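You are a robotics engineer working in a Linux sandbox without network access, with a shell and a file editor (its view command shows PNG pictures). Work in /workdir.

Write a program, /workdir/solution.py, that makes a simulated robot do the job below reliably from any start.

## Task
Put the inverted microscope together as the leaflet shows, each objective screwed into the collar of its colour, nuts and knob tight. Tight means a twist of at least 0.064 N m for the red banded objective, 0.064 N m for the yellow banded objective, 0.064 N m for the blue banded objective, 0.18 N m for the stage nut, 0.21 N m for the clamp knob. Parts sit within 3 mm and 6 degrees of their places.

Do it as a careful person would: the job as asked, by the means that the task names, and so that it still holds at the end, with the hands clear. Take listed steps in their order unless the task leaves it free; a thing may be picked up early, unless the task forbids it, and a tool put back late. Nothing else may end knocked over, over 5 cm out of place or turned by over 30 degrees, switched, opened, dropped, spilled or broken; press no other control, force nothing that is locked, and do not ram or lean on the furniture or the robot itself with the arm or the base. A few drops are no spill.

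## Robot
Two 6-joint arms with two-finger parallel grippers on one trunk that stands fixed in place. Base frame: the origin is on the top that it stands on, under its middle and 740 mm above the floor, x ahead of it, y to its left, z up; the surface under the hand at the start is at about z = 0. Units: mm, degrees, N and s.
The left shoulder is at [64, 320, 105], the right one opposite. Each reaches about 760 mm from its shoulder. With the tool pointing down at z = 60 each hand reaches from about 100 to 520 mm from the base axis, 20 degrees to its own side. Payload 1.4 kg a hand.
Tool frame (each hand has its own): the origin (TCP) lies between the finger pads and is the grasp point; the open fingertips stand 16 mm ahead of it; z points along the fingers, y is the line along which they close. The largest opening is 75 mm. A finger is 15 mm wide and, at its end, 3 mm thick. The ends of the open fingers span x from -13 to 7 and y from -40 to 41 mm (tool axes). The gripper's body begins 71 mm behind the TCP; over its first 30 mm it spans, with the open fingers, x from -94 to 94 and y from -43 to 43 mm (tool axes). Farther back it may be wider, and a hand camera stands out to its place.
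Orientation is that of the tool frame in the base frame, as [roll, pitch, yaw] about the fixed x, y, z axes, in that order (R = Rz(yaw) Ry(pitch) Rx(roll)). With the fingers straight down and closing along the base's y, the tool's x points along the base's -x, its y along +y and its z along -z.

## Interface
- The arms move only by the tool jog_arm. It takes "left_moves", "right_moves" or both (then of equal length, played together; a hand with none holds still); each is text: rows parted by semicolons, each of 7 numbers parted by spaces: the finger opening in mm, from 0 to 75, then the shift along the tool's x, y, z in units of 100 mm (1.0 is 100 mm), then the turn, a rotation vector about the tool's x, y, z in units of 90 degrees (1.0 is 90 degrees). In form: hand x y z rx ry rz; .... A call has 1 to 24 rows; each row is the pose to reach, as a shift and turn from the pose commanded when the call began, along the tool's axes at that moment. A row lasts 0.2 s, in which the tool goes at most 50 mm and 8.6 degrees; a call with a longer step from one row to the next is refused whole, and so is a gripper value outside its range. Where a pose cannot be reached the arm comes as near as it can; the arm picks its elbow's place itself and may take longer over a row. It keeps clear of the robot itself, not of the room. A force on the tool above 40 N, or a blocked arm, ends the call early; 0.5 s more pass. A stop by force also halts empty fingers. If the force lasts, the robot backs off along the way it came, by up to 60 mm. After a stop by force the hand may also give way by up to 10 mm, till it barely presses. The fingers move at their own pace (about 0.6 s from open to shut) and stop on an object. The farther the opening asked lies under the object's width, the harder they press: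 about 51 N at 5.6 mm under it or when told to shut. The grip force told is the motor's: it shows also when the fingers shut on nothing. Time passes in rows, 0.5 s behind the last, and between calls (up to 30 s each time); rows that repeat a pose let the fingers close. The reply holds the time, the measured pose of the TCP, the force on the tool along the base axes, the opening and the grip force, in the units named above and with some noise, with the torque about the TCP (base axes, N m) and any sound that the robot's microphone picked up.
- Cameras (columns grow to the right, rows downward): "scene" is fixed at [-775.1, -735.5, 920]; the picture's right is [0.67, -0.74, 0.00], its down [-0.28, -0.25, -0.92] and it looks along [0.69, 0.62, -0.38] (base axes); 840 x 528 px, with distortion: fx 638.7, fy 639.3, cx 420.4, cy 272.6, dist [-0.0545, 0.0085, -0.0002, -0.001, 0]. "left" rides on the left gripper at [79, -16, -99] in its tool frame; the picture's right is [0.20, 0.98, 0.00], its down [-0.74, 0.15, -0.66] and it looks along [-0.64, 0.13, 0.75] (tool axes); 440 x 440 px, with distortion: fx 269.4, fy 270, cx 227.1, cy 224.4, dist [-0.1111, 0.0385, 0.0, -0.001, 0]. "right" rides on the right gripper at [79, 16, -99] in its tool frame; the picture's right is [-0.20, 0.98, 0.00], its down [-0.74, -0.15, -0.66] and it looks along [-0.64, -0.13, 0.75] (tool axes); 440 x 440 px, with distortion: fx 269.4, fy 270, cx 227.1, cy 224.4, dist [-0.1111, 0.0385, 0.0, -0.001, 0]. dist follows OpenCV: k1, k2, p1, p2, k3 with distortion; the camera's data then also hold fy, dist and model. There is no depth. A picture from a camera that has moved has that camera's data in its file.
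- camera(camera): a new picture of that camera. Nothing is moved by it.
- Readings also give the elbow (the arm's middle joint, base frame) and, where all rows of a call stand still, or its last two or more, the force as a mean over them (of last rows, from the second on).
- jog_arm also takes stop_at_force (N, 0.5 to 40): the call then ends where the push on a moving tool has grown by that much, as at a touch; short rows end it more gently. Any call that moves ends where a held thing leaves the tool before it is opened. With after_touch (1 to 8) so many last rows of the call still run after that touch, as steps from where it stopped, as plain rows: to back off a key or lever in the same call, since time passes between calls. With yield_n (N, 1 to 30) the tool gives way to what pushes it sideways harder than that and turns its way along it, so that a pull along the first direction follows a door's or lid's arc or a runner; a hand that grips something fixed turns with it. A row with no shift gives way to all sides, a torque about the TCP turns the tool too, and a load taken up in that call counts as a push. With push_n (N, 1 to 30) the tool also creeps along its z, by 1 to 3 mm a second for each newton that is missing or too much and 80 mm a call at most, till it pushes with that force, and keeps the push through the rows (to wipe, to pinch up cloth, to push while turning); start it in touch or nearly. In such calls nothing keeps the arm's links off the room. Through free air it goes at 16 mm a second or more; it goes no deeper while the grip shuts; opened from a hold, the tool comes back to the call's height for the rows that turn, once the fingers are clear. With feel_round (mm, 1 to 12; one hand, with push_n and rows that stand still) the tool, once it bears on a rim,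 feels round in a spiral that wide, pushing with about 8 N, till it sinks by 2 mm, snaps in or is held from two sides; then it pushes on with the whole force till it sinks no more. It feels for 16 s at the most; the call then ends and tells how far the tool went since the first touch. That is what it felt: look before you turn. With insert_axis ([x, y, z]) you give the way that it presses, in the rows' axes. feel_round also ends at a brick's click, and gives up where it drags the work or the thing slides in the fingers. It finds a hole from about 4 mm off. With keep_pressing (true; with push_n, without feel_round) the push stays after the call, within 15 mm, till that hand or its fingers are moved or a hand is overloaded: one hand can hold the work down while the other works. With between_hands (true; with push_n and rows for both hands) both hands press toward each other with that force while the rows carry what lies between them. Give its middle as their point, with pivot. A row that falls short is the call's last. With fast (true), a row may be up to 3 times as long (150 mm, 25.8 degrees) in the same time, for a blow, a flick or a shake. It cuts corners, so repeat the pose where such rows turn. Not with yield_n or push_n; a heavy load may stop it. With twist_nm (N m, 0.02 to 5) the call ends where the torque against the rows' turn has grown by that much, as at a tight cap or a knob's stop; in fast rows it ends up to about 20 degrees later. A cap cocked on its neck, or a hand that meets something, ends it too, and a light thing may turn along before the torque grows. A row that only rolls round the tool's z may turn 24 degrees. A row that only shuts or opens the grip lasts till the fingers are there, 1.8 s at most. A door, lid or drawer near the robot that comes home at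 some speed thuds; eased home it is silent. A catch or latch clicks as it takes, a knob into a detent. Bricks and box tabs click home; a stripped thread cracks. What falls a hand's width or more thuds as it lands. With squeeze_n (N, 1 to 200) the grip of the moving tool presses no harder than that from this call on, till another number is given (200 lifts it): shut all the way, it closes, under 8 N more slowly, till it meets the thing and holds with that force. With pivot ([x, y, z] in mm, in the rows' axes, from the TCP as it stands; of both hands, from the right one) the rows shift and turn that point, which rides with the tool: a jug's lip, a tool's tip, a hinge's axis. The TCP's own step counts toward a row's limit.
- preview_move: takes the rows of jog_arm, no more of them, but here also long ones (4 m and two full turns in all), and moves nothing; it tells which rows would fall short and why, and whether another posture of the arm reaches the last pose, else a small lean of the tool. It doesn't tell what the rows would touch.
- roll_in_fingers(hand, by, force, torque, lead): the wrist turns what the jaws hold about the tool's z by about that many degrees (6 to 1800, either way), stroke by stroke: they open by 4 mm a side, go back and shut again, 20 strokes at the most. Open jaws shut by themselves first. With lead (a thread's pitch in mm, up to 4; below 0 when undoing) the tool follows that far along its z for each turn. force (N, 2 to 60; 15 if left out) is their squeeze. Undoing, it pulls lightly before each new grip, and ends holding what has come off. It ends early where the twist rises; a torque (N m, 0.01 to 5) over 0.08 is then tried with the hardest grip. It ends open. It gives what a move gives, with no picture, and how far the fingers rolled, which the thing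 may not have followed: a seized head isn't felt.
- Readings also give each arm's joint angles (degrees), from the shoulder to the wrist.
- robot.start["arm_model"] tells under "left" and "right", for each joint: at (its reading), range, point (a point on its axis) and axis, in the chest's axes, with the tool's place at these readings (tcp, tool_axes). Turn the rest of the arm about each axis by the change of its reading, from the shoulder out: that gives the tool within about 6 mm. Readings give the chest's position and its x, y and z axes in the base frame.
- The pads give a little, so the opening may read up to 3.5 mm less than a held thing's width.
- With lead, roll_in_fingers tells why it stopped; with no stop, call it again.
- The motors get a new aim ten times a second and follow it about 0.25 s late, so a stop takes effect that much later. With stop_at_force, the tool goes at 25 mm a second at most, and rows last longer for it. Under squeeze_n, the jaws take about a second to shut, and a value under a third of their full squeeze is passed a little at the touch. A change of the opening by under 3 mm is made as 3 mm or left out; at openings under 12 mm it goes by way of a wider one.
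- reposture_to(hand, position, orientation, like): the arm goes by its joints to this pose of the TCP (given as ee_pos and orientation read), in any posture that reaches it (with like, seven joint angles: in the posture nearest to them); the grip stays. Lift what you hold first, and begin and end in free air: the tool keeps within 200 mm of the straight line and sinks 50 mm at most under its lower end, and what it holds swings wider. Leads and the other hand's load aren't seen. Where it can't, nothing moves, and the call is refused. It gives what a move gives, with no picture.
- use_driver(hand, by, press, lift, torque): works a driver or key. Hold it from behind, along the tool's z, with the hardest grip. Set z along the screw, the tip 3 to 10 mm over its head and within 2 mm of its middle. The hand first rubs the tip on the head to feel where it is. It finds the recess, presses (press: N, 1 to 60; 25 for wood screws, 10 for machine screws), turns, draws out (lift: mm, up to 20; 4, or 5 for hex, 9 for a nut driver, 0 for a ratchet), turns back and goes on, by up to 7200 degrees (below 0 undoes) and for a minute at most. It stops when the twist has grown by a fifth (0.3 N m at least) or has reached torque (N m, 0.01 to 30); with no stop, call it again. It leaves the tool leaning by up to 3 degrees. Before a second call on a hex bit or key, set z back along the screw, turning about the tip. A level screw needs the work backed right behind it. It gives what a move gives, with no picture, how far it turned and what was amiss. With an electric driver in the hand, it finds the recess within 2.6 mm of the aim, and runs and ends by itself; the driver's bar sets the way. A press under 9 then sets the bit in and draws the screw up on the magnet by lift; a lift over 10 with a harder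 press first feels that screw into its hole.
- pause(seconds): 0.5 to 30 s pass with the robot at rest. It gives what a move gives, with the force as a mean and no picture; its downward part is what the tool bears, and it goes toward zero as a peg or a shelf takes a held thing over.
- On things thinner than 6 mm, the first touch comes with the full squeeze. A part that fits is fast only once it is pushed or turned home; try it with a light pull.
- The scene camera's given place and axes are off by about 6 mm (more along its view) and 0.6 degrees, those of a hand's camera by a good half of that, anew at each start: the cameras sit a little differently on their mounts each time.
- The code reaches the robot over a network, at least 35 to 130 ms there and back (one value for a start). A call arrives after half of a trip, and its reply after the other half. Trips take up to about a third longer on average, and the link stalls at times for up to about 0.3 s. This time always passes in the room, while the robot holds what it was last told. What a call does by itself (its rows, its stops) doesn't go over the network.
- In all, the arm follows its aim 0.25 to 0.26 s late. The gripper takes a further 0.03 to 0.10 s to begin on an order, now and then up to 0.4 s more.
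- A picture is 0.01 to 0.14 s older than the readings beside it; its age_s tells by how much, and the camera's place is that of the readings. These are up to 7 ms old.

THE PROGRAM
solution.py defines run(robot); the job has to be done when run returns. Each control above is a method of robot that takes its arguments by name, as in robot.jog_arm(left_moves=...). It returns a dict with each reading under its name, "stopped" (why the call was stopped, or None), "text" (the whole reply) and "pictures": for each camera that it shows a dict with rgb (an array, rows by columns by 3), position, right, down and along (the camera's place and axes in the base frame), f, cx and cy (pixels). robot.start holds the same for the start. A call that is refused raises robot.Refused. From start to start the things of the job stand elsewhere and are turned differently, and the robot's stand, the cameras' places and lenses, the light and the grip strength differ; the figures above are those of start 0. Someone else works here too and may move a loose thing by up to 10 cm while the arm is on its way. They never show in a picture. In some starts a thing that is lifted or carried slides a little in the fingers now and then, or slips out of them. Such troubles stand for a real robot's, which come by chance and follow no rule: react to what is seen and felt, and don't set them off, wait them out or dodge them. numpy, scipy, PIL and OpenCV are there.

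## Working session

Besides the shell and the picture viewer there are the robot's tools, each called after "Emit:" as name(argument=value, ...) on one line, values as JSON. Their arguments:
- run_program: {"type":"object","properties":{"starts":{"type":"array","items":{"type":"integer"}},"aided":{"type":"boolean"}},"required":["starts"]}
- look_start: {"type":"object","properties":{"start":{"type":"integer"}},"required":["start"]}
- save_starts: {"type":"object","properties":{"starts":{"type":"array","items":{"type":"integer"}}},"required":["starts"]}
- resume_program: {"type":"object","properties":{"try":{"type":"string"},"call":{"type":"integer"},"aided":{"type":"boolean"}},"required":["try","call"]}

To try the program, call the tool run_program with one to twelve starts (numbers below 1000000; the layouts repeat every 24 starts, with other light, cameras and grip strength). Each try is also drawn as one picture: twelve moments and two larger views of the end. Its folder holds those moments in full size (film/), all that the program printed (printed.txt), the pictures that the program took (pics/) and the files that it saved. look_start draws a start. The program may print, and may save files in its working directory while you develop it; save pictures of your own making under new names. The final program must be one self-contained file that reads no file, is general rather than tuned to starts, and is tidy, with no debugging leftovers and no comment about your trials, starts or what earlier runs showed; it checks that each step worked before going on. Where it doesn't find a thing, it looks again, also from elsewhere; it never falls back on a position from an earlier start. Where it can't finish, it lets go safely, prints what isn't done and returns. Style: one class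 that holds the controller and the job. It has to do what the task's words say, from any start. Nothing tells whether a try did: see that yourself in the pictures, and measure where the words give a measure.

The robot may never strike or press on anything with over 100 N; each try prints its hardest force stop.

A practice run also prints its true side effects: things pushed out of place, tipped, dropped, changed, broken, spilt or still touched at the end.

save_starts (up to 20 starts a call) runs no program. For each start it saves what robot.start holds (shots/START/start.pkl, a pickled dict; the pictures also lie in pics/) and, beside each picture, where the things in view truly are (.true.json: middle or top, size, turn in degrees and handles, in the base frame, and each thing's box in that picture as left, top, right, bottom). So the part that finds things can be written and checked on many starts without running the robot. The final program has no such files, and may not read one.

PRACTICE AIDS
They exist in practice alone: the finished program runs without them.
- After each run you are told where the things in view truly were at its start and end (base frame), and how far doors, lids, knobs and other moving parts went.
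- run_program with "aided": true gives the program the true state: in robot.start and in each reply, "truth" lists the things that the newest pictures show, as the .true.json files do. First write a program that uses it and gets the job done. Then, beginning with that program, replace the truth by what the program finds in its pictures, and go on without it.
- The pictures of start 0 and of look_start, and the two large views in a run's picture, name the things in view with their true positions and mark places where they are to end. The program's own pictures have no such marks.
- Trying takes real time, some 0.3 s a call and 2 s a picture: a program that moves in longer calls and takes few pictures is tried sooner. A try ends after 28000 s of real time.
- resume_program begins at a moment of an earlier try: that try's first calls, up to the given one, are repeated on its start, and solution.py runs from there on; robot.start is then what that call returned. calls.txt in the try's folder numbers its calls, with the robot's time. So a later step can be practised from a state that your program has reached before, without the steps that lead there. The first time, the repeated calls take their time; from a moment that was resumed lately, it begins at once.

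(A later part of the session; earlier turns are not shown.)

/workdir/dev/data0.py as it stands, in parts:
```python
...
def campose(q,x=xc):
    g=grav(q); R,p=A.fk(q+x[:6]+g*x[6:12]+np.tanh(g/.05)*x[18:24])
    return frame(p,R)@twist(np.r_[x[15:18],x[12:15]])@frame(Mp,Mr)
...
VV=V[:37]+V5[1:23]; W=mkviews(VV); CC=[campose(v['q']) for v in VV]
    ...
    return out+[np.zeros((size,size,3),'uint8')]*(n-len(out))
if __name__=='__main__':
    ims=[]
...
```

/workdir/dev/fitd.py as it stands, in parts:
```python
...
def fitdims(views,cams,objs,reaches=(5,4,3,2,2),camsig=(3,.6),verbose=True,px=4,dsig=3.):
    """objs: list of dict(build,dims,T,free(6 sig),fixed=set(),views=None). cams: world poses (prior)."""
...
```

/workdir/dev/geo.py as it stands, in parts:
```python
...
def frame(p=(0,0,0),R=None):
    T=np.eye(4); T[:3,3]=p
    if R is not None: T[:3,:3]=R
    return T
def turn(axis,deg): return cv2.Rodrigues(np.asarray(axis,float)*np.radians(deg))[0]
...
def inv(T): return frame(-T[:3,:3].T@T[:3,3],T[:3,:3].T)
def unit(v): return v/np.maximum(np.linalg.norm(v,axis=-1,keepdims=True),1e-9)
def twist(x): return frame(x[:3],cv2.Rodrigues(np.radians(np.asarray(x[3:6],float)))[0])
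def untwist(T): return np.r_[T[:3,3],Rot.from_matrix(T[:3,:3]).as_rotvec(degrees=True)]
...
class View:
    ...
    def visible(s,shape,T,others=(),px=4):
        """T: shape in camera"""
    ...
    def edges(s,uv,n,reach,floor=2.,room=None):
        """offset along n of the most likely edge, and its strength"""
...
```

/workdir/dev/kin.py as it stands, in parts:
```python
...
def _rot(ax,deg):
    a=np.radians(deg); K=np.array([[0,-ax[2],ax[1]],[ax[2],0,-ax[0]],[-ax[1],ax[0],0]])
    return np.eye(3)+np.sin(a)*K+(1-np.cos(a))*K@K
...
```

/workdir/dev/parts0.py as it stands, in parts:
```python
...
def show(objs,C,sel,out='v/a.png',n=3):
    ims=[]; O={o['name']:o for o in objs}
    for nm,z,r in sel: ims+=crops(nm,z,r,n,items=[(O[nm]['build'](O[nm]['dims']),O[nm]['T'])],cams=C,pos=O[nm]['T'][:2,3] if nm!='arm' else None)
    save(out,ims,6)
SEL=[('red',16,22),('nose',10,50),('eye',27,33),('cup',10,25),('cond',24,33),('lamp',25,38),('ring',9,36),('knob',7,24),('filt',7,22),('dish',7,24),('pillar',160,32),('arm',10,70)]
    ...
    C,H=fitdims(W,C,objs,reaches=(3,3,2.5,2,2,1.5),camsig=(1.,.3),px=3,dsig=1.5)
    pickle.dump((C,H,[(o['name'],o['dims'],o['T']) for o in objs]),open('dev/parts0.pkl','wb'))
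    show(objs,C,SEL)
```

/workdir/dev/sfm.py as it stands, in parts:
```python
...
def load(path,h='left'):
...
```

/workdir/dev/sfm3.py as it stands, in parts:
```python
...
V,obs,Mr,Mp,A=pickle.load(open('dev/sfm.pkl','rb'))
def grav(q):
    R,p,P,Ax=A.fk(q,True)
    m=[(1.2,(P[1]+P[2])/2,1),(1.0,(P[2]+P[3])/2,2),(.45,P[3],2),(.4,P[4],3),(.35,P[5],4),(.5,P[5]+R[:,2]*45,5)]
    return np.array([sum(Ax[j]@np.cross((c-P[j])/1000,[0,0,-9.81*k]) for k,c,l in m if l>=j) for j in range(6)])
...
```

View /workdir/v/a.png

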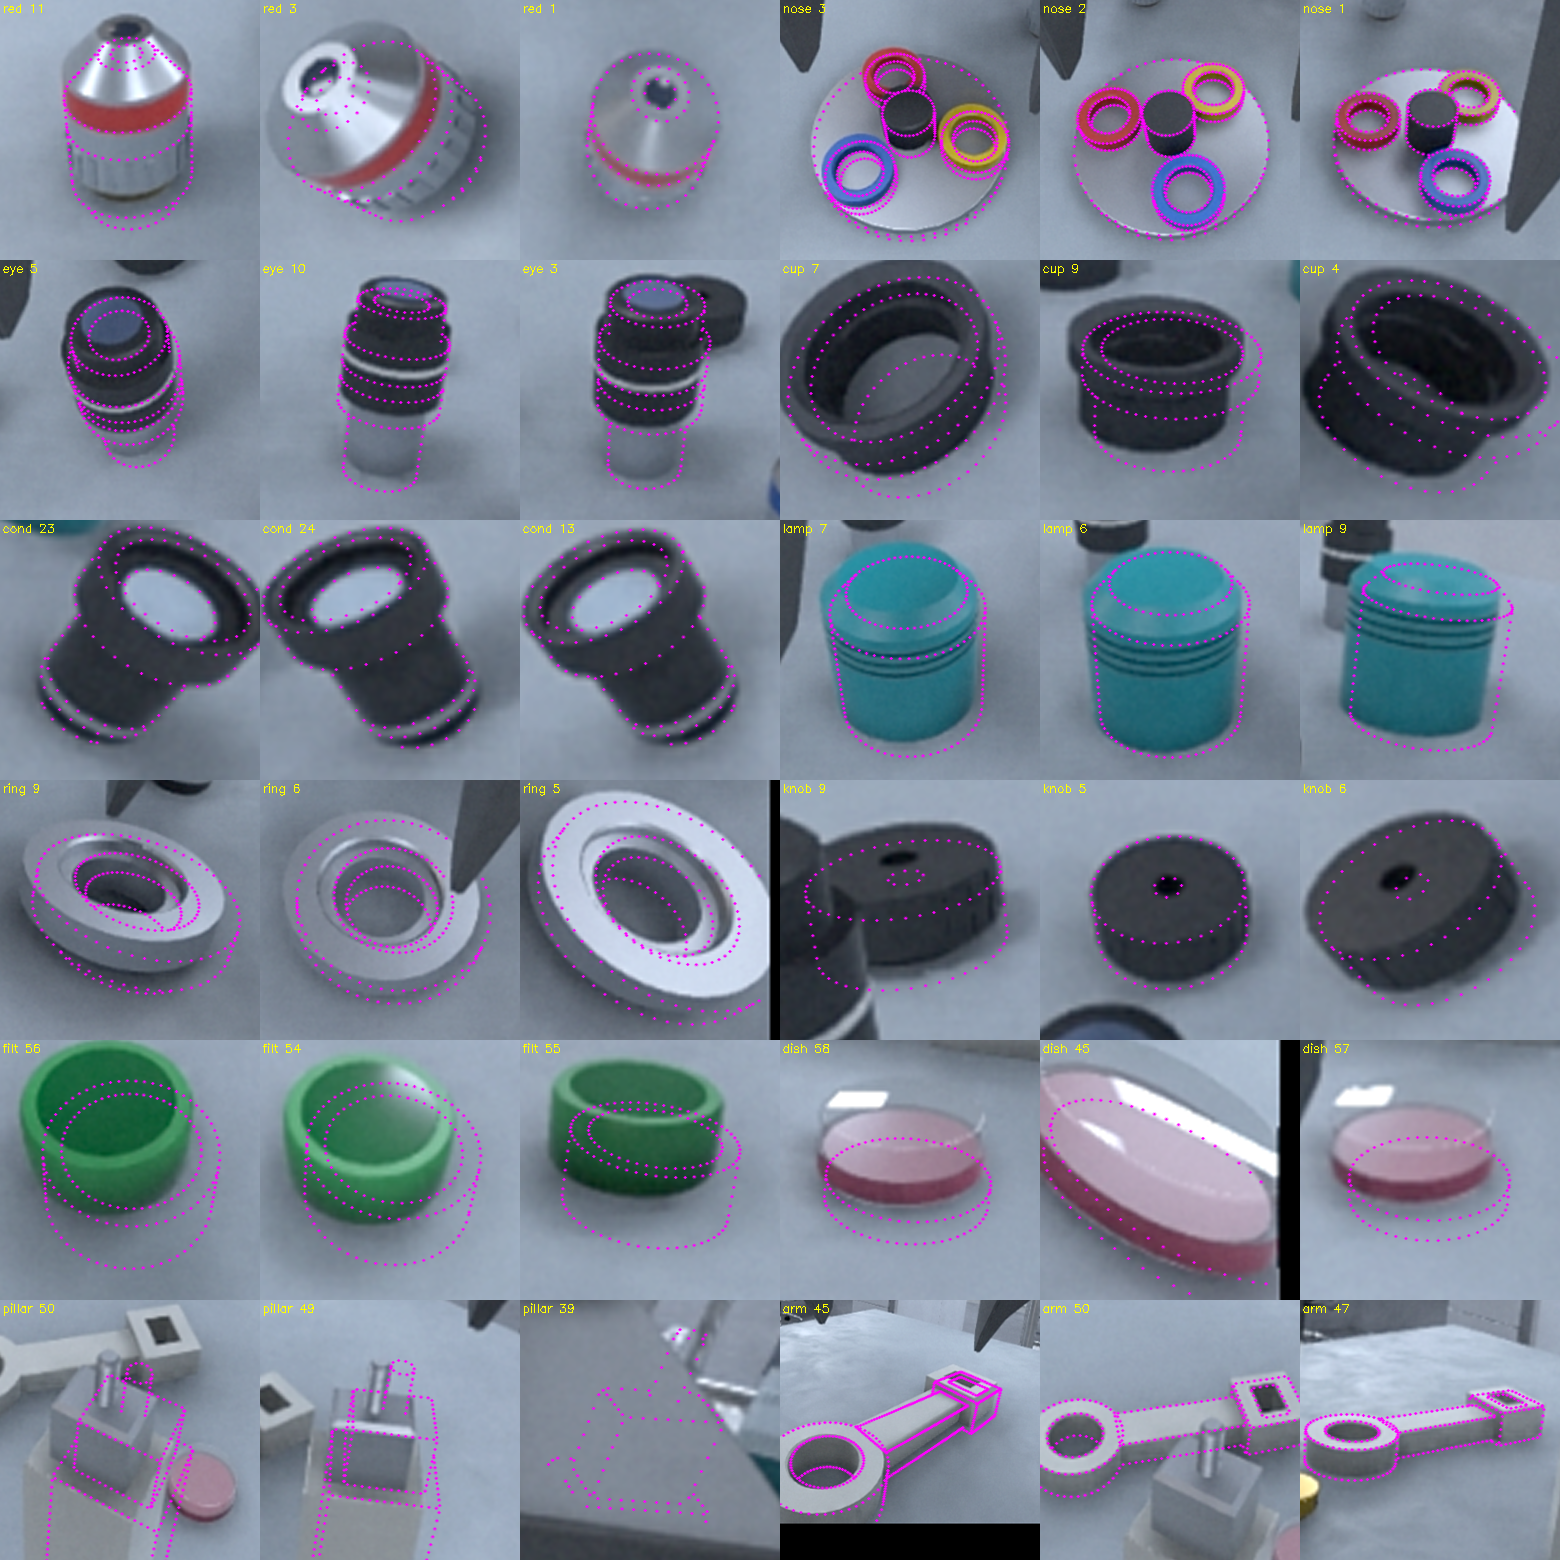

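```bash
cd /workdir; cat > dev/parts1.py <<'E'
from parts0 import *
import fitd
C,H,L=pickle.load(open('dev/parts0.pkl','rb'))
for o,(n,d,T) in zip(objs,L):
    if n in('stand','knob'): o['T']=T
    if n=='stand': o['dims'].update(d)
good=[0,1,2]+list(range(12,43))+[47,48,49,50,54,55][:3]
QQ=[v['q'] for v in VV]
def res(x,C,I): return np.array([untwist(inv(campose(QQ[i],x))@C[i]) for i in I])
sig=np.r_[[3]*6,[1e-6,.5,.5,1,1,1e-6],[.5]*3,[3]*3,[1e-6,1e-6,1e-6,.2,.2,1e-6]]
def calib(C,I,sig=sig): return least_squares(lambda x:np.r_[(res(x,C,I)/np.repeat([.7,.2],3)).ravel(),x/sig],np.zeros(24),loss='soft_l1').x
def quality(C):
    out=[]
    for w,c in zip(W,C):
        it=[(o['build'](o['dims']),inv(c)@o['T']) for o in objs]; R=[]
        for j,(sh,T) in enumerate(it):
            k,t,P,uv,n=w.visible(sh,T,it[:j]+it[j+1:],px=6)
            if len(k): r,g=w.edges(uv,n,2); R+=list(np.abs(r[g>6]))
        out.append(np.median(R) if R else 9)
    return np.array(out)
for it in range(3):
    x=calib(C,good); print(x.reshape(4,6),res(x,C,good).std(0))
    C0=[campose(q,x) for q in QQ]
    allf=[o.get('fixed') for o in objs]
    for o in objs: o['fixed']=set(o['dims'])
    C,_=fitdims(W,C0,objs,reaches=(9,7,5,4,3),camsig=(1.5,.4),verbose=False,px=6)
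    for o,f in zip(objs,allf): o['fixed']=f
    q=quality(C); good=list(np.where(q<.42)[0]); print('bad',np.where(q>=.42)[0])
C,H=fitdims(W,C,objs,reaches=(3,3,2.5,2,2,1.5),camsig=(1.,.3),px=3,dsig=1.5)
x=calib(C,good); print(x.reshape(4,6),res(x,C,good).std(0))
pickle.dump((C,H,[(o['name'],o['dims'],o['T']) for o in objs],x,good),open('dev/parts1.pkl','wb'))
show(objs,C,SEL)
E
time python3 dev/parts1.py
```

```text
[[ 0.37 -1.01  3.49 -1.85  1.3   1.95]
 [ 0.    0.05 -0.4   0.26 -0.84 -0.  ]
 [-0.06 -0.25  0.   -4.27 -3.79  1.76]
 [-0.    0.    0.   -0.01  0.09  0.  ]] [1.31 1.14 0.61 0.18 0.27 0.22]
bad [ 2  3  4  5 10 11 12 44 45 46 50 56 57 58]
[[ 0.51 -1.33  2.26 -1.47  1.35  1.92]
 [-0.    0.08 -0.23  0.47 -0.45 -0.  ]
 [-0.1  -0.27  0.01 -4.29 -3.97  3.59]
 [ 0.    0.    0.   -0.01  0.14  0.  ]] [1.56 1.34 0.76 0.2  0.27 0.28]
bad [ 2  3  4  5 10 11 12 44 45 46 50 56 57 58]
[[ 0.54 -1.3   1.91 -1.42  1.38  1.94]
 [-0.    0.08 -0.18  0.46 -0.45  0.  ]
 [-0.09 -0.28  0.01 -4.28 -4.01  3.77]
 [-0.    0.    0.   -0.01  0.15  0.  ]] [1.52 1.35 0.77 0.21 0.28 0.28]
bad [ 2  3  4  5 10 11 12 44 45 46 50 56 57 58]
median resid [0.15 0.17 0.18 0.2  0.18 0.19 0.17 0.16 0.18 0.15 0.47 0.22 0.15 0.16 0.13 0.14 0.19 0.11 0.13 0.12 0.13 0.15 0.14 0.14 0.11 0.11 0.1  0.13 0.1  0.1  0.12 0.12 0.11
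 0.11 0.09 0.13 0.12 0.11 0.1  0.1  0.11 0.14 0.18 0.12 0.14 0.14 0.14 0.11 0.1  0.12 0.13 0.13 0.09 0.1  0.13 0.12 0.61 0.11 0.18]
red [106.91 511.25  -0.    -0.    -0.    -0.  ] tr=8.23 th=5.05 r=11.28 b0=14.02 b1=7.19 c=7.14 t=4.91 l=2.73
yellow [216.63 670.53   0.    -0.     0.     0.  ] 
blue [284.94 570.46   0.    -0.     0.    -0.  ] 
eye [267.93 634.31  -0.     0.    -0.     0.  ] r0=11.11 z0=22.08 r1=14.85 w0=28.92 w1=33.31 z1=43.79 r2=11.83 H=54.00 l=7.79
eye2 [537.83 681.68  -0.    -0.    -0.     0.  ] 
cup [380.35 619.78  -0.     0.    -0.     0.  ] i0=13.43 r0=16.25 z0=12.00(1.5) r1=18.95 z1=14.65 H=20.00 i1=14.02
cup2 [424.9 692.6  -0.    0.   -0.    0. ] 
cond [493.33 531.39  -0.     0.    -0.     0.  ] rb=11.71 zb=3.77(0.4) r0=14.73 w0=7.42 w1=10.75 z0=36.18 r1=19.84 H=48.00 i=15.44 f=42.26 l=10.75
lamp [477.62 617.81  -0.     0.    -0.     0.  ] r=24.72 z=43.80 t=18.89 H=50.00
ring [380.09 525.61  -0.    -0.     0.     0.  ] h=13.84 r0=23.28 z0=7.00 r1=28.99 H=17.00 i=18.80 f=12.03
nut [357.7   45.48   0.     0.     0.     0.  ] r=12.99 H=14.00 h=3.09
nut2 [445.9   33.04   0.    -0.    -0.    -0.  ] 
knob [316.21 697.66   0.     0.    -0.     0.  ] r=15.65 H=14.99 h=3.01
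filt [ 198.66 -143.61    0.      0.      0.      0.  ] r=15.56 H=14.00 h=12.91
dish [ 370.78 -113.82    0.      0.     -0.     -0.  ] r=17.43 z=1.20 H=6.08
pillar [321.43 -25.26  -0.    -0.    -0.   -53.91] x=12.94 y=16.02 z=145.88 a=8.15 b=11.05 t=165.32 H=181.00
arm [ 478.36  -29.01   -0.     -0.     -0.   -101.11] h=15.72 r=25.95 H=16.30 H2=22.00 c=112.37 x=17.84 y=19.70 w=11.34 z0=0.91 z1=15.69 a=8.17 b=11.21
plate [ 196.2    21.12    0.      0.      0.   -100.23] x=79.94 y=74.94 H=10.00 h=21.81 s=3.59 px=67.64 py=62.13
nose [195.23 530.84   0.     0.    -0.   -90.42] r=42.74 z=6.10 k=10.59 H=25.00 o=14.19 i=9.24 c=12.75 d=28.04
stand [332.37 281.12   0.     0.    -0.   -82.33] px=67.53 py=62.00 pr=6.93 ph=110.08 sr=2.93 sh=132.00 top=50.00 bx0=-155.11 bx1=140.67 by=74.98 br=6.11 dx=28.02 dr=19.84 dh=52.18 kx=6.04 ky=4.04 kh=62.50 s0=90.82 s1=134.37 sy=25.82 st=99.82 i0=99.40 i1=125.70 iy=16.16 tx=-138.93 ty=32.01 tz=121.54 ta=24.74 tr=14.86 ti=11.68 tl=31.71 nx=-67.58 nz=28.02 nr=18.92 ny=87.20 h0=-149.94 h1=-97.31 hy=59.58 hz0=77.45 hz1=107.24 lz=9.45 lw=1.45
[[ 0.56 -1.28  1.63 -1.38  1.39  1.94]
 [ 0.    0.08 -0.14  0.47 -0.52  0.  ]
 [-0.09 -0.26  0.   -4.23 -3.8   4.03]
 [-0.    0.    0.   -0.01  0.18  0.  ]] [1.59 1.23 0.86 0.19 0.28 0.28]
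real	2m2.908s
user	2m19.552s
sys	0m0.519s
```

View /workdir/v/a.png

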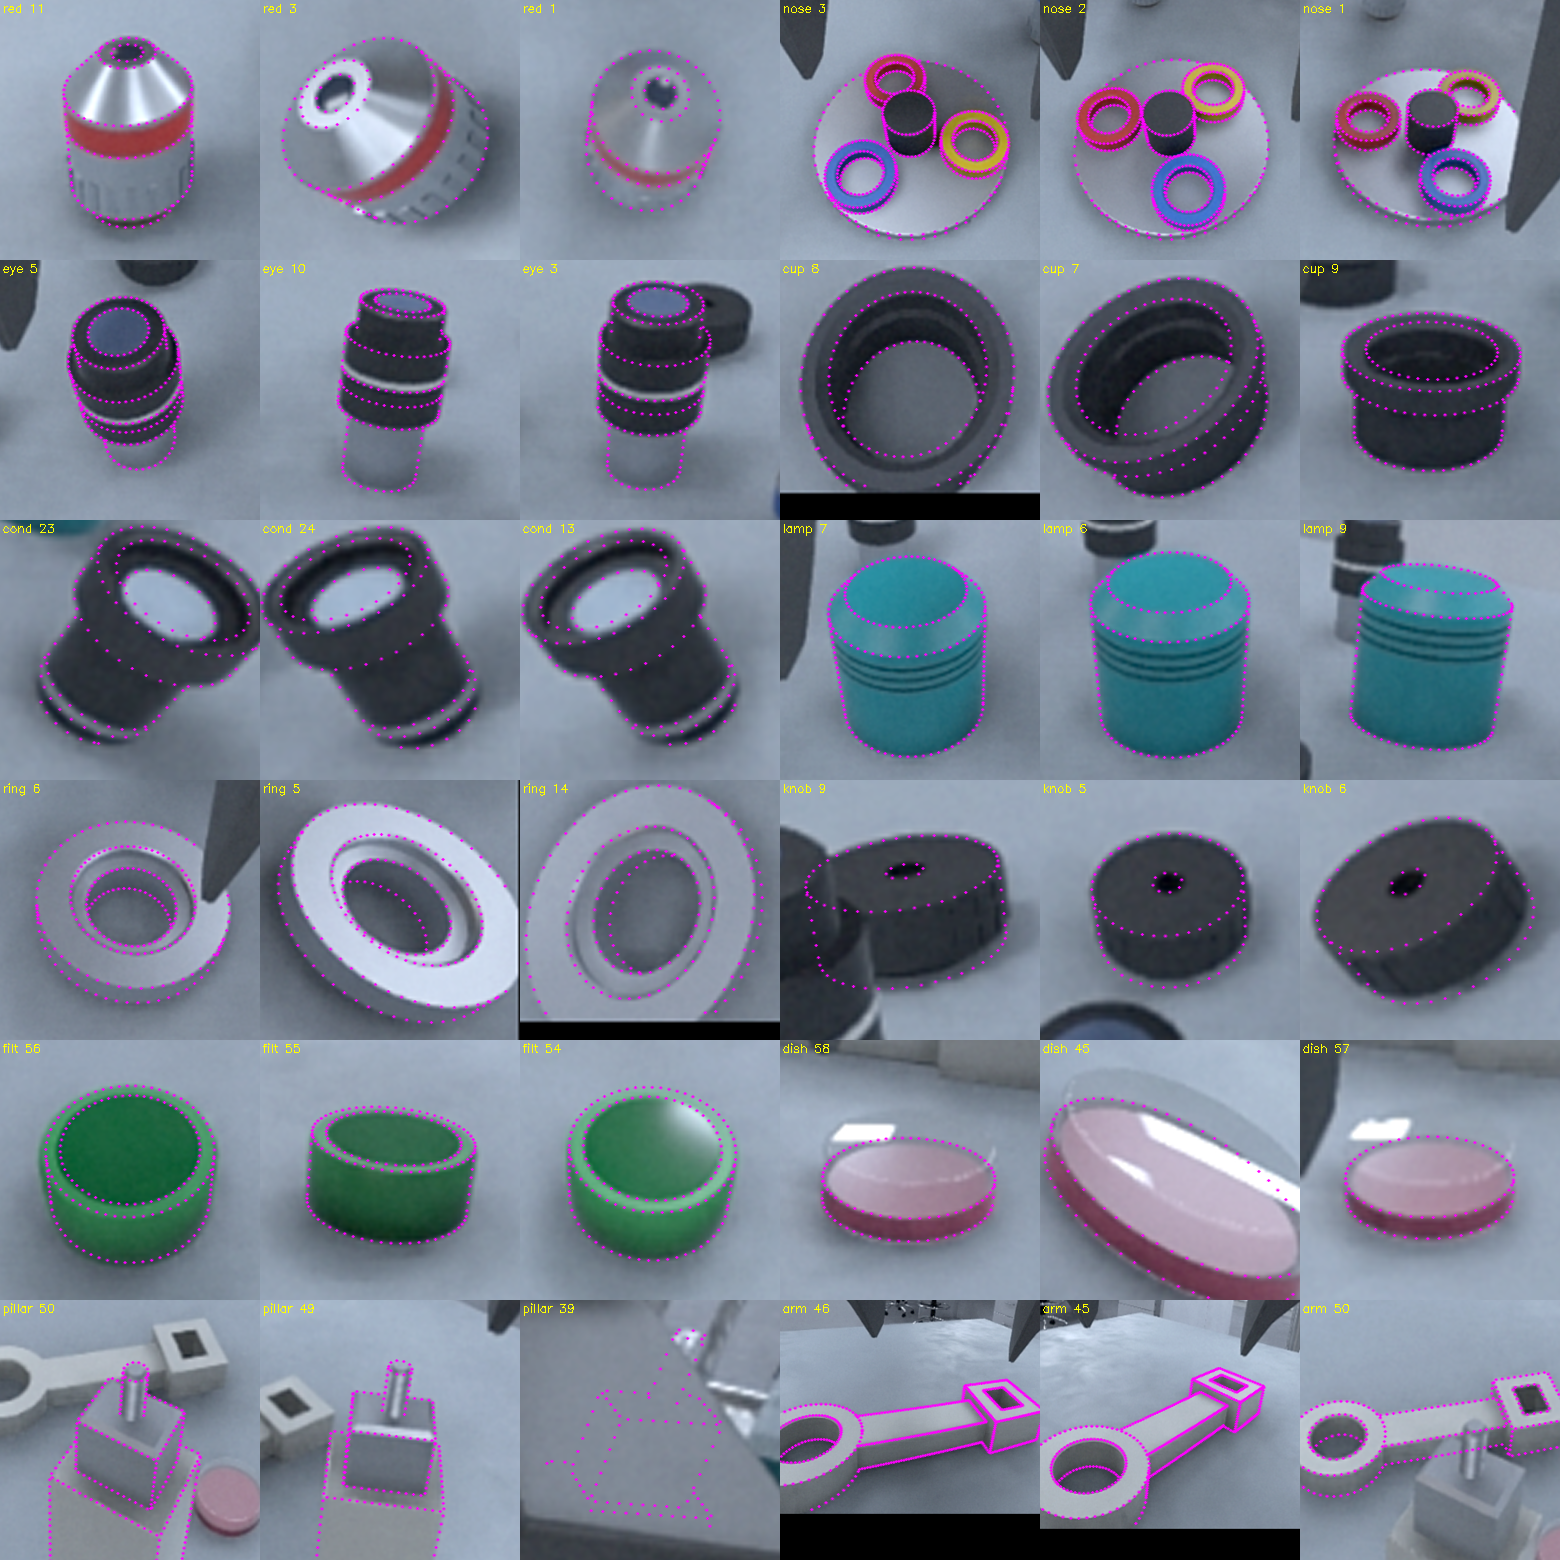

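```bash
cd /workdir; cat > dev/kin2.py <<'E'
from data0 import *
from kin import _rot
C,H,L,x0,good=pickle.load(open('dev/parts1.pkl','rb'))
I=[i for i in range(len(C)) if i not in (10,56,0,31,32)]
QQ=np.array([v['q'] for v in VV]); GG=np.array([grav(q) for q in QQ]); dQ=np.vstack([np.zeros(6),np.diff(QQ,axis=0)])
Wt=[np.linalg.cholesky(np.linalg.inv(np.linalg.inv(H[i])+np.diag(np.repeat([.25,.08],3)**2))).T for i in range(len(C))]
groups=dict(off=[3]*6,mount=[3,3,3,.5,.5,.5],sag=[1e-6,.5,.5,1,1,1e-6],gain=[2]*6,base=[3,3,3,1,1,1e-6],links=[2]*15,tilts=[.5]*12,play=[.3]*6,gplay=[1e-6,.3,.3,.3,.3,1e-6],sin=[1]*12,sin2=[.5]*12,side=[.3]*6)
def model(P,i):
    q=QQ[i]; z=np.zeros(15); g=lambda k,n=6:P.get(k,z[:n])
    r=np.radians(q); s=g('sin',12); s2=g('sin2',12)
    q=q+g('off')+GG[i]*g('sag')+g('gain')*(q-[0,10,90,70,90,0])/100+g('play')*np.tanh(dQ[i]/.5)+g('gplay')*np.tanh(GG[i]/.05)+s[:6]*np.sin(r)+s[6:]*np.cos(r)+s2[:6]*np.sin(2*r)+s2[6:]*np.cos(2*r)
    T=frame((60,300,0))@twist(g('base'))@frame((-60,-300,0)); lk=np.r_[0,0,0,g('links',15)].reshape(6,3); tl=g('tilts',12).reshape(6,2)
    for j in range(6):
        u=unit(np.cross(A.ax[j],[.3,.5,.8])); w=np.cross(A.ax[j],u)
        Q=turn(u*tl[j,0]+w*tl[j,1],1)@_rot(A.ax[j],q[j]-A.at[j]); T=T@frame(lk[j])@frame(A.pt[j]-Q@A.pt[j],Q)
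    return T@frame(A.tcp,A.R)@twist(g('mount'))@frame(Mp,Mr)
def fit(names,show=False):
    sig=np.concatenate([groups[n] for n in names]); cut=np.cumsum([len(groups[n]) for n in names])[:-1]
    un=lambda x:dict(zip(names,np.split(x,cut)))
    def res(x): P=un(x); return np.array([untwist(inv(C[i])@model(P,i)) for i in I])
    f=lambda x:np.r_[np.concatenate([Wt[i]@r for i,r in zip(I,res(x))]),x/sig]
    r=least_squares(f,np.zeros(len(sig)),loss='soft_l1',x_scale=sig,max_nfev=12); print(names,round(r.cost),np.median(np.abs(res(r.x)),0)*1.48)
    if show:
        for k,v in un(r.x).items(): print('   ',k,v)
    return res(r.x)
if __name__=='__main__':
  b=['off','mount']
  fit(b)
  for e in ('sag','gain','base','links','tilts','play','gplay','sin','sin2'): fit(b+[e],e in('gain','sin','base'))
E
time python3 dev/kin2.py
```

```text
['off', 'mount'] 827 [2.05 0.85 0.96 0.29 0.44 0.42]
['off', 'mount', 'sag'] 697 [2.06 0.93 0.65 0.22 0.37 0.38]
['off', 'mount', 'gain'] 635 [1.31 0.72 0.88 0.21 0.56 0.22]
    off [ 0.42 -0.67  0.68 -1.07  1.3   1.84]
    mount [-4.09 -3.7   4.67 -0.15 -0.21  0.01]
    gain [ 0.5   1.15  0.29 -0.83 -0.43 -0.12]
['off', 'mount', 'base'] 250 [0.63 0.37 0.33 0.15 0.16 0.11]
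    off [ 0.34  0.24  0.57 -1.39  1.34  1.75]
    mount [-4.33 -3.61  2.6  -0.01 -0.11  0.01]
    base [-0.88 -0.96 -1.5  -0.03 -0.73 -0.  ]
['off', 'mount', 'links'] 696 [1.39 0.72 0.64 0.3  0.38 0.39]
['off', 'mount', 'tilts'] 349 [0.74 0.56 0.57 0.15 0.13 0.1 ]
['off', 'mount', 'play'] 814 [2.05 0.94 0.94 0.31 0.4  0.39]
['off', 'mount', 'gplay'] 806 [2.06 0.86 0.96 0.28 0.43 0.42]
['off', 'mount', 'sin'] 610 [1.12 0.81 0.78 0.22 0.46 0.24]
    off [ 0.25 -1.35  0.99 -0.74  6.86  1.79]
    mount [-4.12 -3.6   4.8  -0.21 -0.22  0.01]
    sin [ 0.36  0.83 -0.34 -0.41 -5.58 -0.1   0.19  0.57 -0.14  0.23  0.98  0.11]
['off', 'mount', 'sin2'] 618 [1.31 0.73 0.81 0.19 0.49 0.2 ]
real	1m3.732s
user	1m4.622s
sys	0m0.276s
```

```bash
cd /workdir/dev; cat > kin3.py <<'E'
from kin2 import *
b=['off','mount','base']
for e in ('sag','gain','links','tilts','play','gplay'): fit(b+[e],True)
r=fit(b+['sag','play'],True)
for i,x in list(zip(I,r))[::2]: print(i,x,np.round(QQ[i]).astype(int))
E
cd ..; time python3 dev/kin3.py
```

```text
['off', 'mount', 'base', 'sag'] 356 [0.81 0.6  0.42 0.15 0.19 0.11]
    off [ 0.47  0.12  0.63 -1.78  1.28  1.89]
    mount [-3.09 -2.45  1.69 -0.11  0.01  0.  ]
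    base [-0.29 -1.08 -0.87 -0.06 -0.75 -0.  ]
    sag [-0.    0.02  0.03  0.01 -0.01 -0.  ]
['off', 'mount', 'base', 'gain'] 166 [0.42 0.29 0.28 0.09 0.1  0.07]
    off [ 0.38  0.18  0.4  -1.12  1.38  1.77]
    mount [-4.42 -3.66  4.28  0.   -0.15  0.01]
    base [-0.85 -0.91 -0.76 -0.05 -0.73 -0.  ]
    gain [-0.1   0.45  0.04 -0.78 -1.12 -0.06]
['off', 'mount', 'base', 'links'] 217 [0.4  0.27 0.29 0.16 0.15 0.11]
    off [ 0.36  0.39  0.48 -1.49  1.35  1.76]
    mount [-4.34 -3.61  2.45 -0.01 -0.09  0.01]
    base [-0.61 -0.75 -0.79 -0.03 -0.73 -0.  ]
    links [-0.34 -1.49 -0.34 -0.09  0.02  0.8  -0.01  0.39 -0.18 -0.1  -0.07  0.19  0.4  -0.17 -0.93]
['off', 'mount', 'base', 'tilts'] 230 [0.58 0.36 0.33 0.15 0.14 0.1 ]
    off [ 0.67  0.34  0.52 -0.91  1.27  1.84]
    mount [-4.48 -3.68  2.38  0.01 -0.09  0.01]
    base [-0.91 -0.92 -1.07 -0.   -0.63 -0.  ]
    tilts [ 0.03  0.11 -0.25 -0.03 -0.14  0.01 -0.08 -0.21  0.49  0.16 -0.01 -0.33]
['off', 'mount', 'base', 'play'] 235 [0.64 0.39 0.37 0.15 0.1  0.09]
    off [ 0.36  0.23  0.56 -1.36  1.35  1.75]
    mount [-4.38 -3.68  2.8  -0.   -0.11  0.01]
    base [-0.8  -0.93 -1.48 -0.03 -0.75 -0.  ]
    play [-0.05  0.01 -0.   -0.02 -0.05 -0.03]
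['off', 'mount', 'base', 'gplay'] 234 [0.59 0.39 0.36 0.14 0.11 0.1 ]
    off [ 0.36 -0.23  0.65 -1.47  1.35  1.77]
    mount [-4.36 -3.64  3.08  0.   -0.13  0.01]
    base [-0.75 -0.87 -0.82 -0.03 -0.74 -0.  ]
    gplay [ 0.    0.45  0.01  0.04  0.13 -0.  ]
['off', 'mount', 'base', 'sag', 'play'] 325 [0.78 0.53 0.4  0.16 0.18 0.11]
    off [ 0.45  0.06  0.66 -1.76  1.29  1.88]
    mount [-3.29 -2.56  1.77 -0.11  0.01  0.  ]
    base [-0.31 -1.07 -0.9  -0.07 -0.76 -0.  ]
    sag [-0.    0.03  0.03  0.02 -0.02 -0.  ]
    play [ 0.02 -0.02 -0.03  0.01 -0.   -0.05]
1 [ 1.35  0.48  0.14 -0.01  0.15  0.08] [-69  -3 111  72  90 -69]
3 [ 0.34 -0.05 -0.45  0.05  0.2  -0.13] [-58   8 108  63  90   1]
5 [ 0.29 -0.07 -0.57  0.15  0.1  -0.11] [-53  31  73  76  90 -13]
7 [-0.4  -0.26 -0.13 -0.04 -0.02  0.01] [-35  44  51  75  88 -15]
9 [ 1.07 -0.38 -0.84 -0.26  0.11 -0.17] [-47   8 111  34  77 -23]
12 [0.57 0.71 0.22 0.1  0.06 0.07] [-45   5  91  83  90 -44]
14 [ 2.57  0.01 -0.02  0.02  0.08  0.15] [ -21    2   94   83   90 -111]
16 [ 0.8   0.01 -0.07  0.03  0.19 -0.14] [-16   7  88  85  90 -17]
18 [ 0.32  0.28 -0.54  0.15  0.19  0.03] [18  7 88 85 90 18]
20 [ 1.54  0.08 -0.44  0.06  0.24  0.03] [ 14   5  91  84  90 -76]
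22 [ 0.01 -0.38 -1.66  0.27  0.17  0.1 ] [ 6  3 93 84 90 96]
24 [-0.33 -0.25 -0.28  0.13  0.01  0.04] [ 2 22 73 85 90  2]
26 [ 0.21  0.42 -0.23  0.11  0.01  0.08] [ 17  10  93  76  90 -28]
28 [ 0.01  0.26 -0.16  0.05 -0.12 -0.02] [  1 -23 114  74  91   2]
30 [-0.2  -0.42  0.1   0.49  0.14  0.04] [  7 -52 137  57  95   5]
34 [-0.52  0.2   0.1  -0.03  0.25  0.05] [ 32   0  86  77 112 -11]
36 [-0.58  0.22  0.62 -0.13  0.26  0.17] [ 19   9  84  65 108 -44]
38 [ 1.11 -0.03  0.15 -0.04 -0.05 -0.1 ] [ 21  -7  89  80  82 -22]
40 [-0.31  0.1  -0.12 -0.04 -0.1  -0.  ] [ 28  13  72  76  86 -12]
42 [-0.37 -0.47 -1.01  0.19  0.    0.08] [32 35 71 74 90 12]
44 [-0.19 -0.75  0.07 -0.47 -0.3  -0.01] [ 34  39  67  45  82 -14]
46 [ 1.42 -1.76 -0.45 -0.6  -0.43 -0.1 ] [44 46 56 42 89 -2]
48 [ 0.83 -0.61  0.11 -0.09 -0.19 -0.09] [ 37 -10 100  56  77 -19]
50 [ 0.54 -1.62 -0.51 -0.25 -0.15  0.04] [51 29 42 85 94  9]
52 [ 0.71 -0.5  -0.38 -0.01  0.07  0.08] [ 68  22  77  81  90 -22]
54 [ 0.28 -1.17 -0.12 -0.14  0.03  0.09] [71 38 66 66 90  2]
57 [ 1.74 -0.68 -0.45 -0.25 -0.13 -0.12] [ 66  40  64  59 107  43]
real	0m58.114s
user	1m0.702s
sys	0m0.307s
```

```bash
cd /workdir; ls; ls dev runs; cat dev/kin.py dev/base.py
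```

```text
dev
pics
runs
shots
solution.py
start0
v
dev:
base.py
cal0.pkl
data0.py
e1.py
e2.py
e3.py
fitd.py
geo.py
kin.py
kin2.py
kin3.py
mont.py
parts0.pkl
parts0.py
parts1.pkl
parts1.py
pick.py
sfm.pkl
sfm.py
sfm2.py
sfm3.pkl
sfm3.py
stand0.py
stand1.pkl
stand1.py
stand2.pkl
stand2.py
zoom.py

runs:
002_start1
003_start0
004_start0
005_start0
import numpy as np
from scipy.spatial.transform import Rotation as Rot
def _rot(ax,deg):
    a=np.radians(deg); K=np.array([[0,-ax[2],ax[1]],[ax[2],0,-ax[0]],[-ax[1],ax[0],0]])
    return np.eye(3)+np.sin(a)*K+(1-np.cos(a))*K@K
class Arm:
    def __init__(s,m,chest=(0,0,105)):
        k=[0,1,3,4,5,6]
        s.at=np.array(m['at'])[k]; s.rng=np.array(m['range'])[k]
        s.pt=np.array(m['point'])[k]+chest; ax=np.array(m['axis'])[k]; s.ax=ax/np.linalg.norm(ax,axis=1)[:,None]
        s.tcp=np.array(m['tcp'])+chest; u,_,v=np.linalg.svd(np.array(m['tool_axes']).T); s.R=u@v
    def fk(s,q,full=False):
        R=np.eye(3); t=np.zeros(3); P=[];A=[]
        for i in range(6):
            P.append(R@s.pt[i]+t); A.append(R@s.ax[i])
            Q=_rot(s.ax[i],q[i]-s.at[i]); t=t+R@(s.pt[i]-Q@s.pt[i]); R=R@Q
        if full: return R@s.R,R@s.tcp+t,np.array(P),np.array(A)
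        return R@s.R,R@s.tcp+t
    def ik(s,R,p,q=None):
        q=s.at.copy() if q is None else np.array(q,float)
        for _ in range(60):
            Q,x,P,A=s.fk(q,True)
            e=np.r_[p-x,200*Rot.from_matrix(R@Q.T).as_rotvec()]
            if np.linalg.norm(e)<.02: break
            J=np.vstack([np.cross(A,x-P).T,200*A.T])
            d=np.degrees(np.linalg.solve(J.T@J+25*np.eye(6),J.T@e)); d*=min(1,20/np.abs(d).max())
            q=np.clip(q+d,s.rng[:,0],s.rng[:,1])
        return q,np.linalg.norm(e)
import numpy as np, cv2, pickle, time, os
from scipy.spatial.transform import Rotation as Rot
np.set_printoptions(precision=1, suppress=True, linewidth=160)
def eul(o): return Rot.from_euler('xyz', o, degrees=True).as_matrix()
def rz(a): return Rot.from_euler('z', a, degrees=True).as_matrix()
def ry(a): return Rot.from_euler('y', a, degrees=True).as_matrix()
def rx(a): return Rot.from_euler('x', a, degrees=True).as_matrix()
def rv(R): return Rot.from_matrix(R).as_rotvec(degrees=True)
def vr(v): return Rot.from_rotvec(v, degrees=True).as_matrix()
DOWN=np.diag([-1.,1,-1])
class B:
    def __init__(s, robot):
        s.r=robot; s.last=robot.start; s.log=[]
        s.cmd={h:s.pose(h) for h in ('left','right')}
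        s.gap={h:75. for h in ('left','right')}
        s.arm={h:Arm(robot.start['arm_model'][h]) for h in s.cmd}
        s.keep(robot.start,'start')
    def keep(s,o,tag):
        if 't' in o: s.last=o
        s.log.append((tag,{h:(s.cmd[h][0].copy(),s.cmd[h][1].copy()) for h in s.cmd},o))
    def q(s,h): return np.array(s.last[h+'_joint angles'])[[0,1,3,4,5,6]]
    def pose(s,h): return eul(s.last[h+'_orientation']), np.array(s.last[h+'_ee_pos'],float)
    def move(s,h,R=None,p=None,gap=None,step=40,ang=8,hold=0,joint=False,**kw):
        R0,p0=s.cmd[h]
        R=R0 if R is None else R; p=p0 if p is None else np.array(p,float)
        if gap is not None: s.gap[h]=gap
        w=rv(R0.T@R); n=max(1,int(np.ceil(max(np.linalg.norm(p-p0)/step,np.linalg.norm(w)/ang))))
        way=[(R0@vr(w*i/n),p0+(p-p0)*i/n) for i in range(1,n+1)]
        if joint:
            A=s.arm[h]; q0=A.ik(R0,p0,s.q(h))[0]; q1=A.ik(R,p,[A.at[0]*0+np.degrees(np.arctan2(p[1]-A.pt[0][1],p[0]-60))*A.ax[0][2],20,80,60,90,0])[0]
            for n in range(1,99):
                way=[A.fk(q0+(q1-q0)*i/n) for i in range(0,n+1)]
                if all(np.linalg.norm(a[1]-b[1])<step and np.linalg.norm(rv(a[0].T@b[0]))<ang for a,b in zip(way,way[1:])): break
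            way=way[1:]
        way=way+[way[-1]]*hold
        while way:
            part,way=way[:24],way[24:]
            Ra,pa=s.cmd[h]
            rows=';'.join(' '.join('%.5f'%x for x in [s.gap[h],*(Ra.T@(q-pa)/100),*(rv(Ra.T@Q)/90)]) for Q,q in part)
            o=s.r.jog_arm(**{h+'_moves':rows},**kw)
            s.cmd[h]=part[-1]; s.keep(o,'move')
            ex=[x for x in o['text'].split('\n') if not any(x.startswith(k) for k in ('left_','right_','t:','chest','left joints','right joints'))]
            if ex: print('  TEXT',ex)
            if o['stopped'] or 'out of reach' in o['text']:
                print('STOPPED',o['stopped']); s.cmd[h]=s.pose(h); break
        Rm,pm=s.pose(h)
        print(h,'t',o['t'],'cmd',p,'err',pm-p,'rot',rv(Rm@R.T),'F',o[h+'_contact_force'],'gap',o[h+'_finger_gap'],'q',o[h+'_joint angles'])
        return o
    def pic(s,c,tag='pic'):
        o=s.r.camera(camera=c); s.keep(o,tag); return o['pictures'][c]
    def save(s):
        pickle.dump(s.log,open('log.pkl','wb'))

    def go(s,h,p,tilt,yaw=0,side=0,az=None,pic=True,**kw):
        if az is None: az=yaw
        R=rz(az)@ry(-tilt)@rx(side)@rz(yaw-az)@DOWN
        A=s.arm[h]; q,e=A.ik(R,np.array(p,float),[np.degrees(np.arctan2(p[1]-A.pt[0][1],p[0]-60))*A.ax[0][2],20,80,60,90,0])
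        if e>1: print('skip',p,tilt,yaw,q); return
        s.move(h,R,p,joint=True,**kw)
        if pic: s.pic(h)
```

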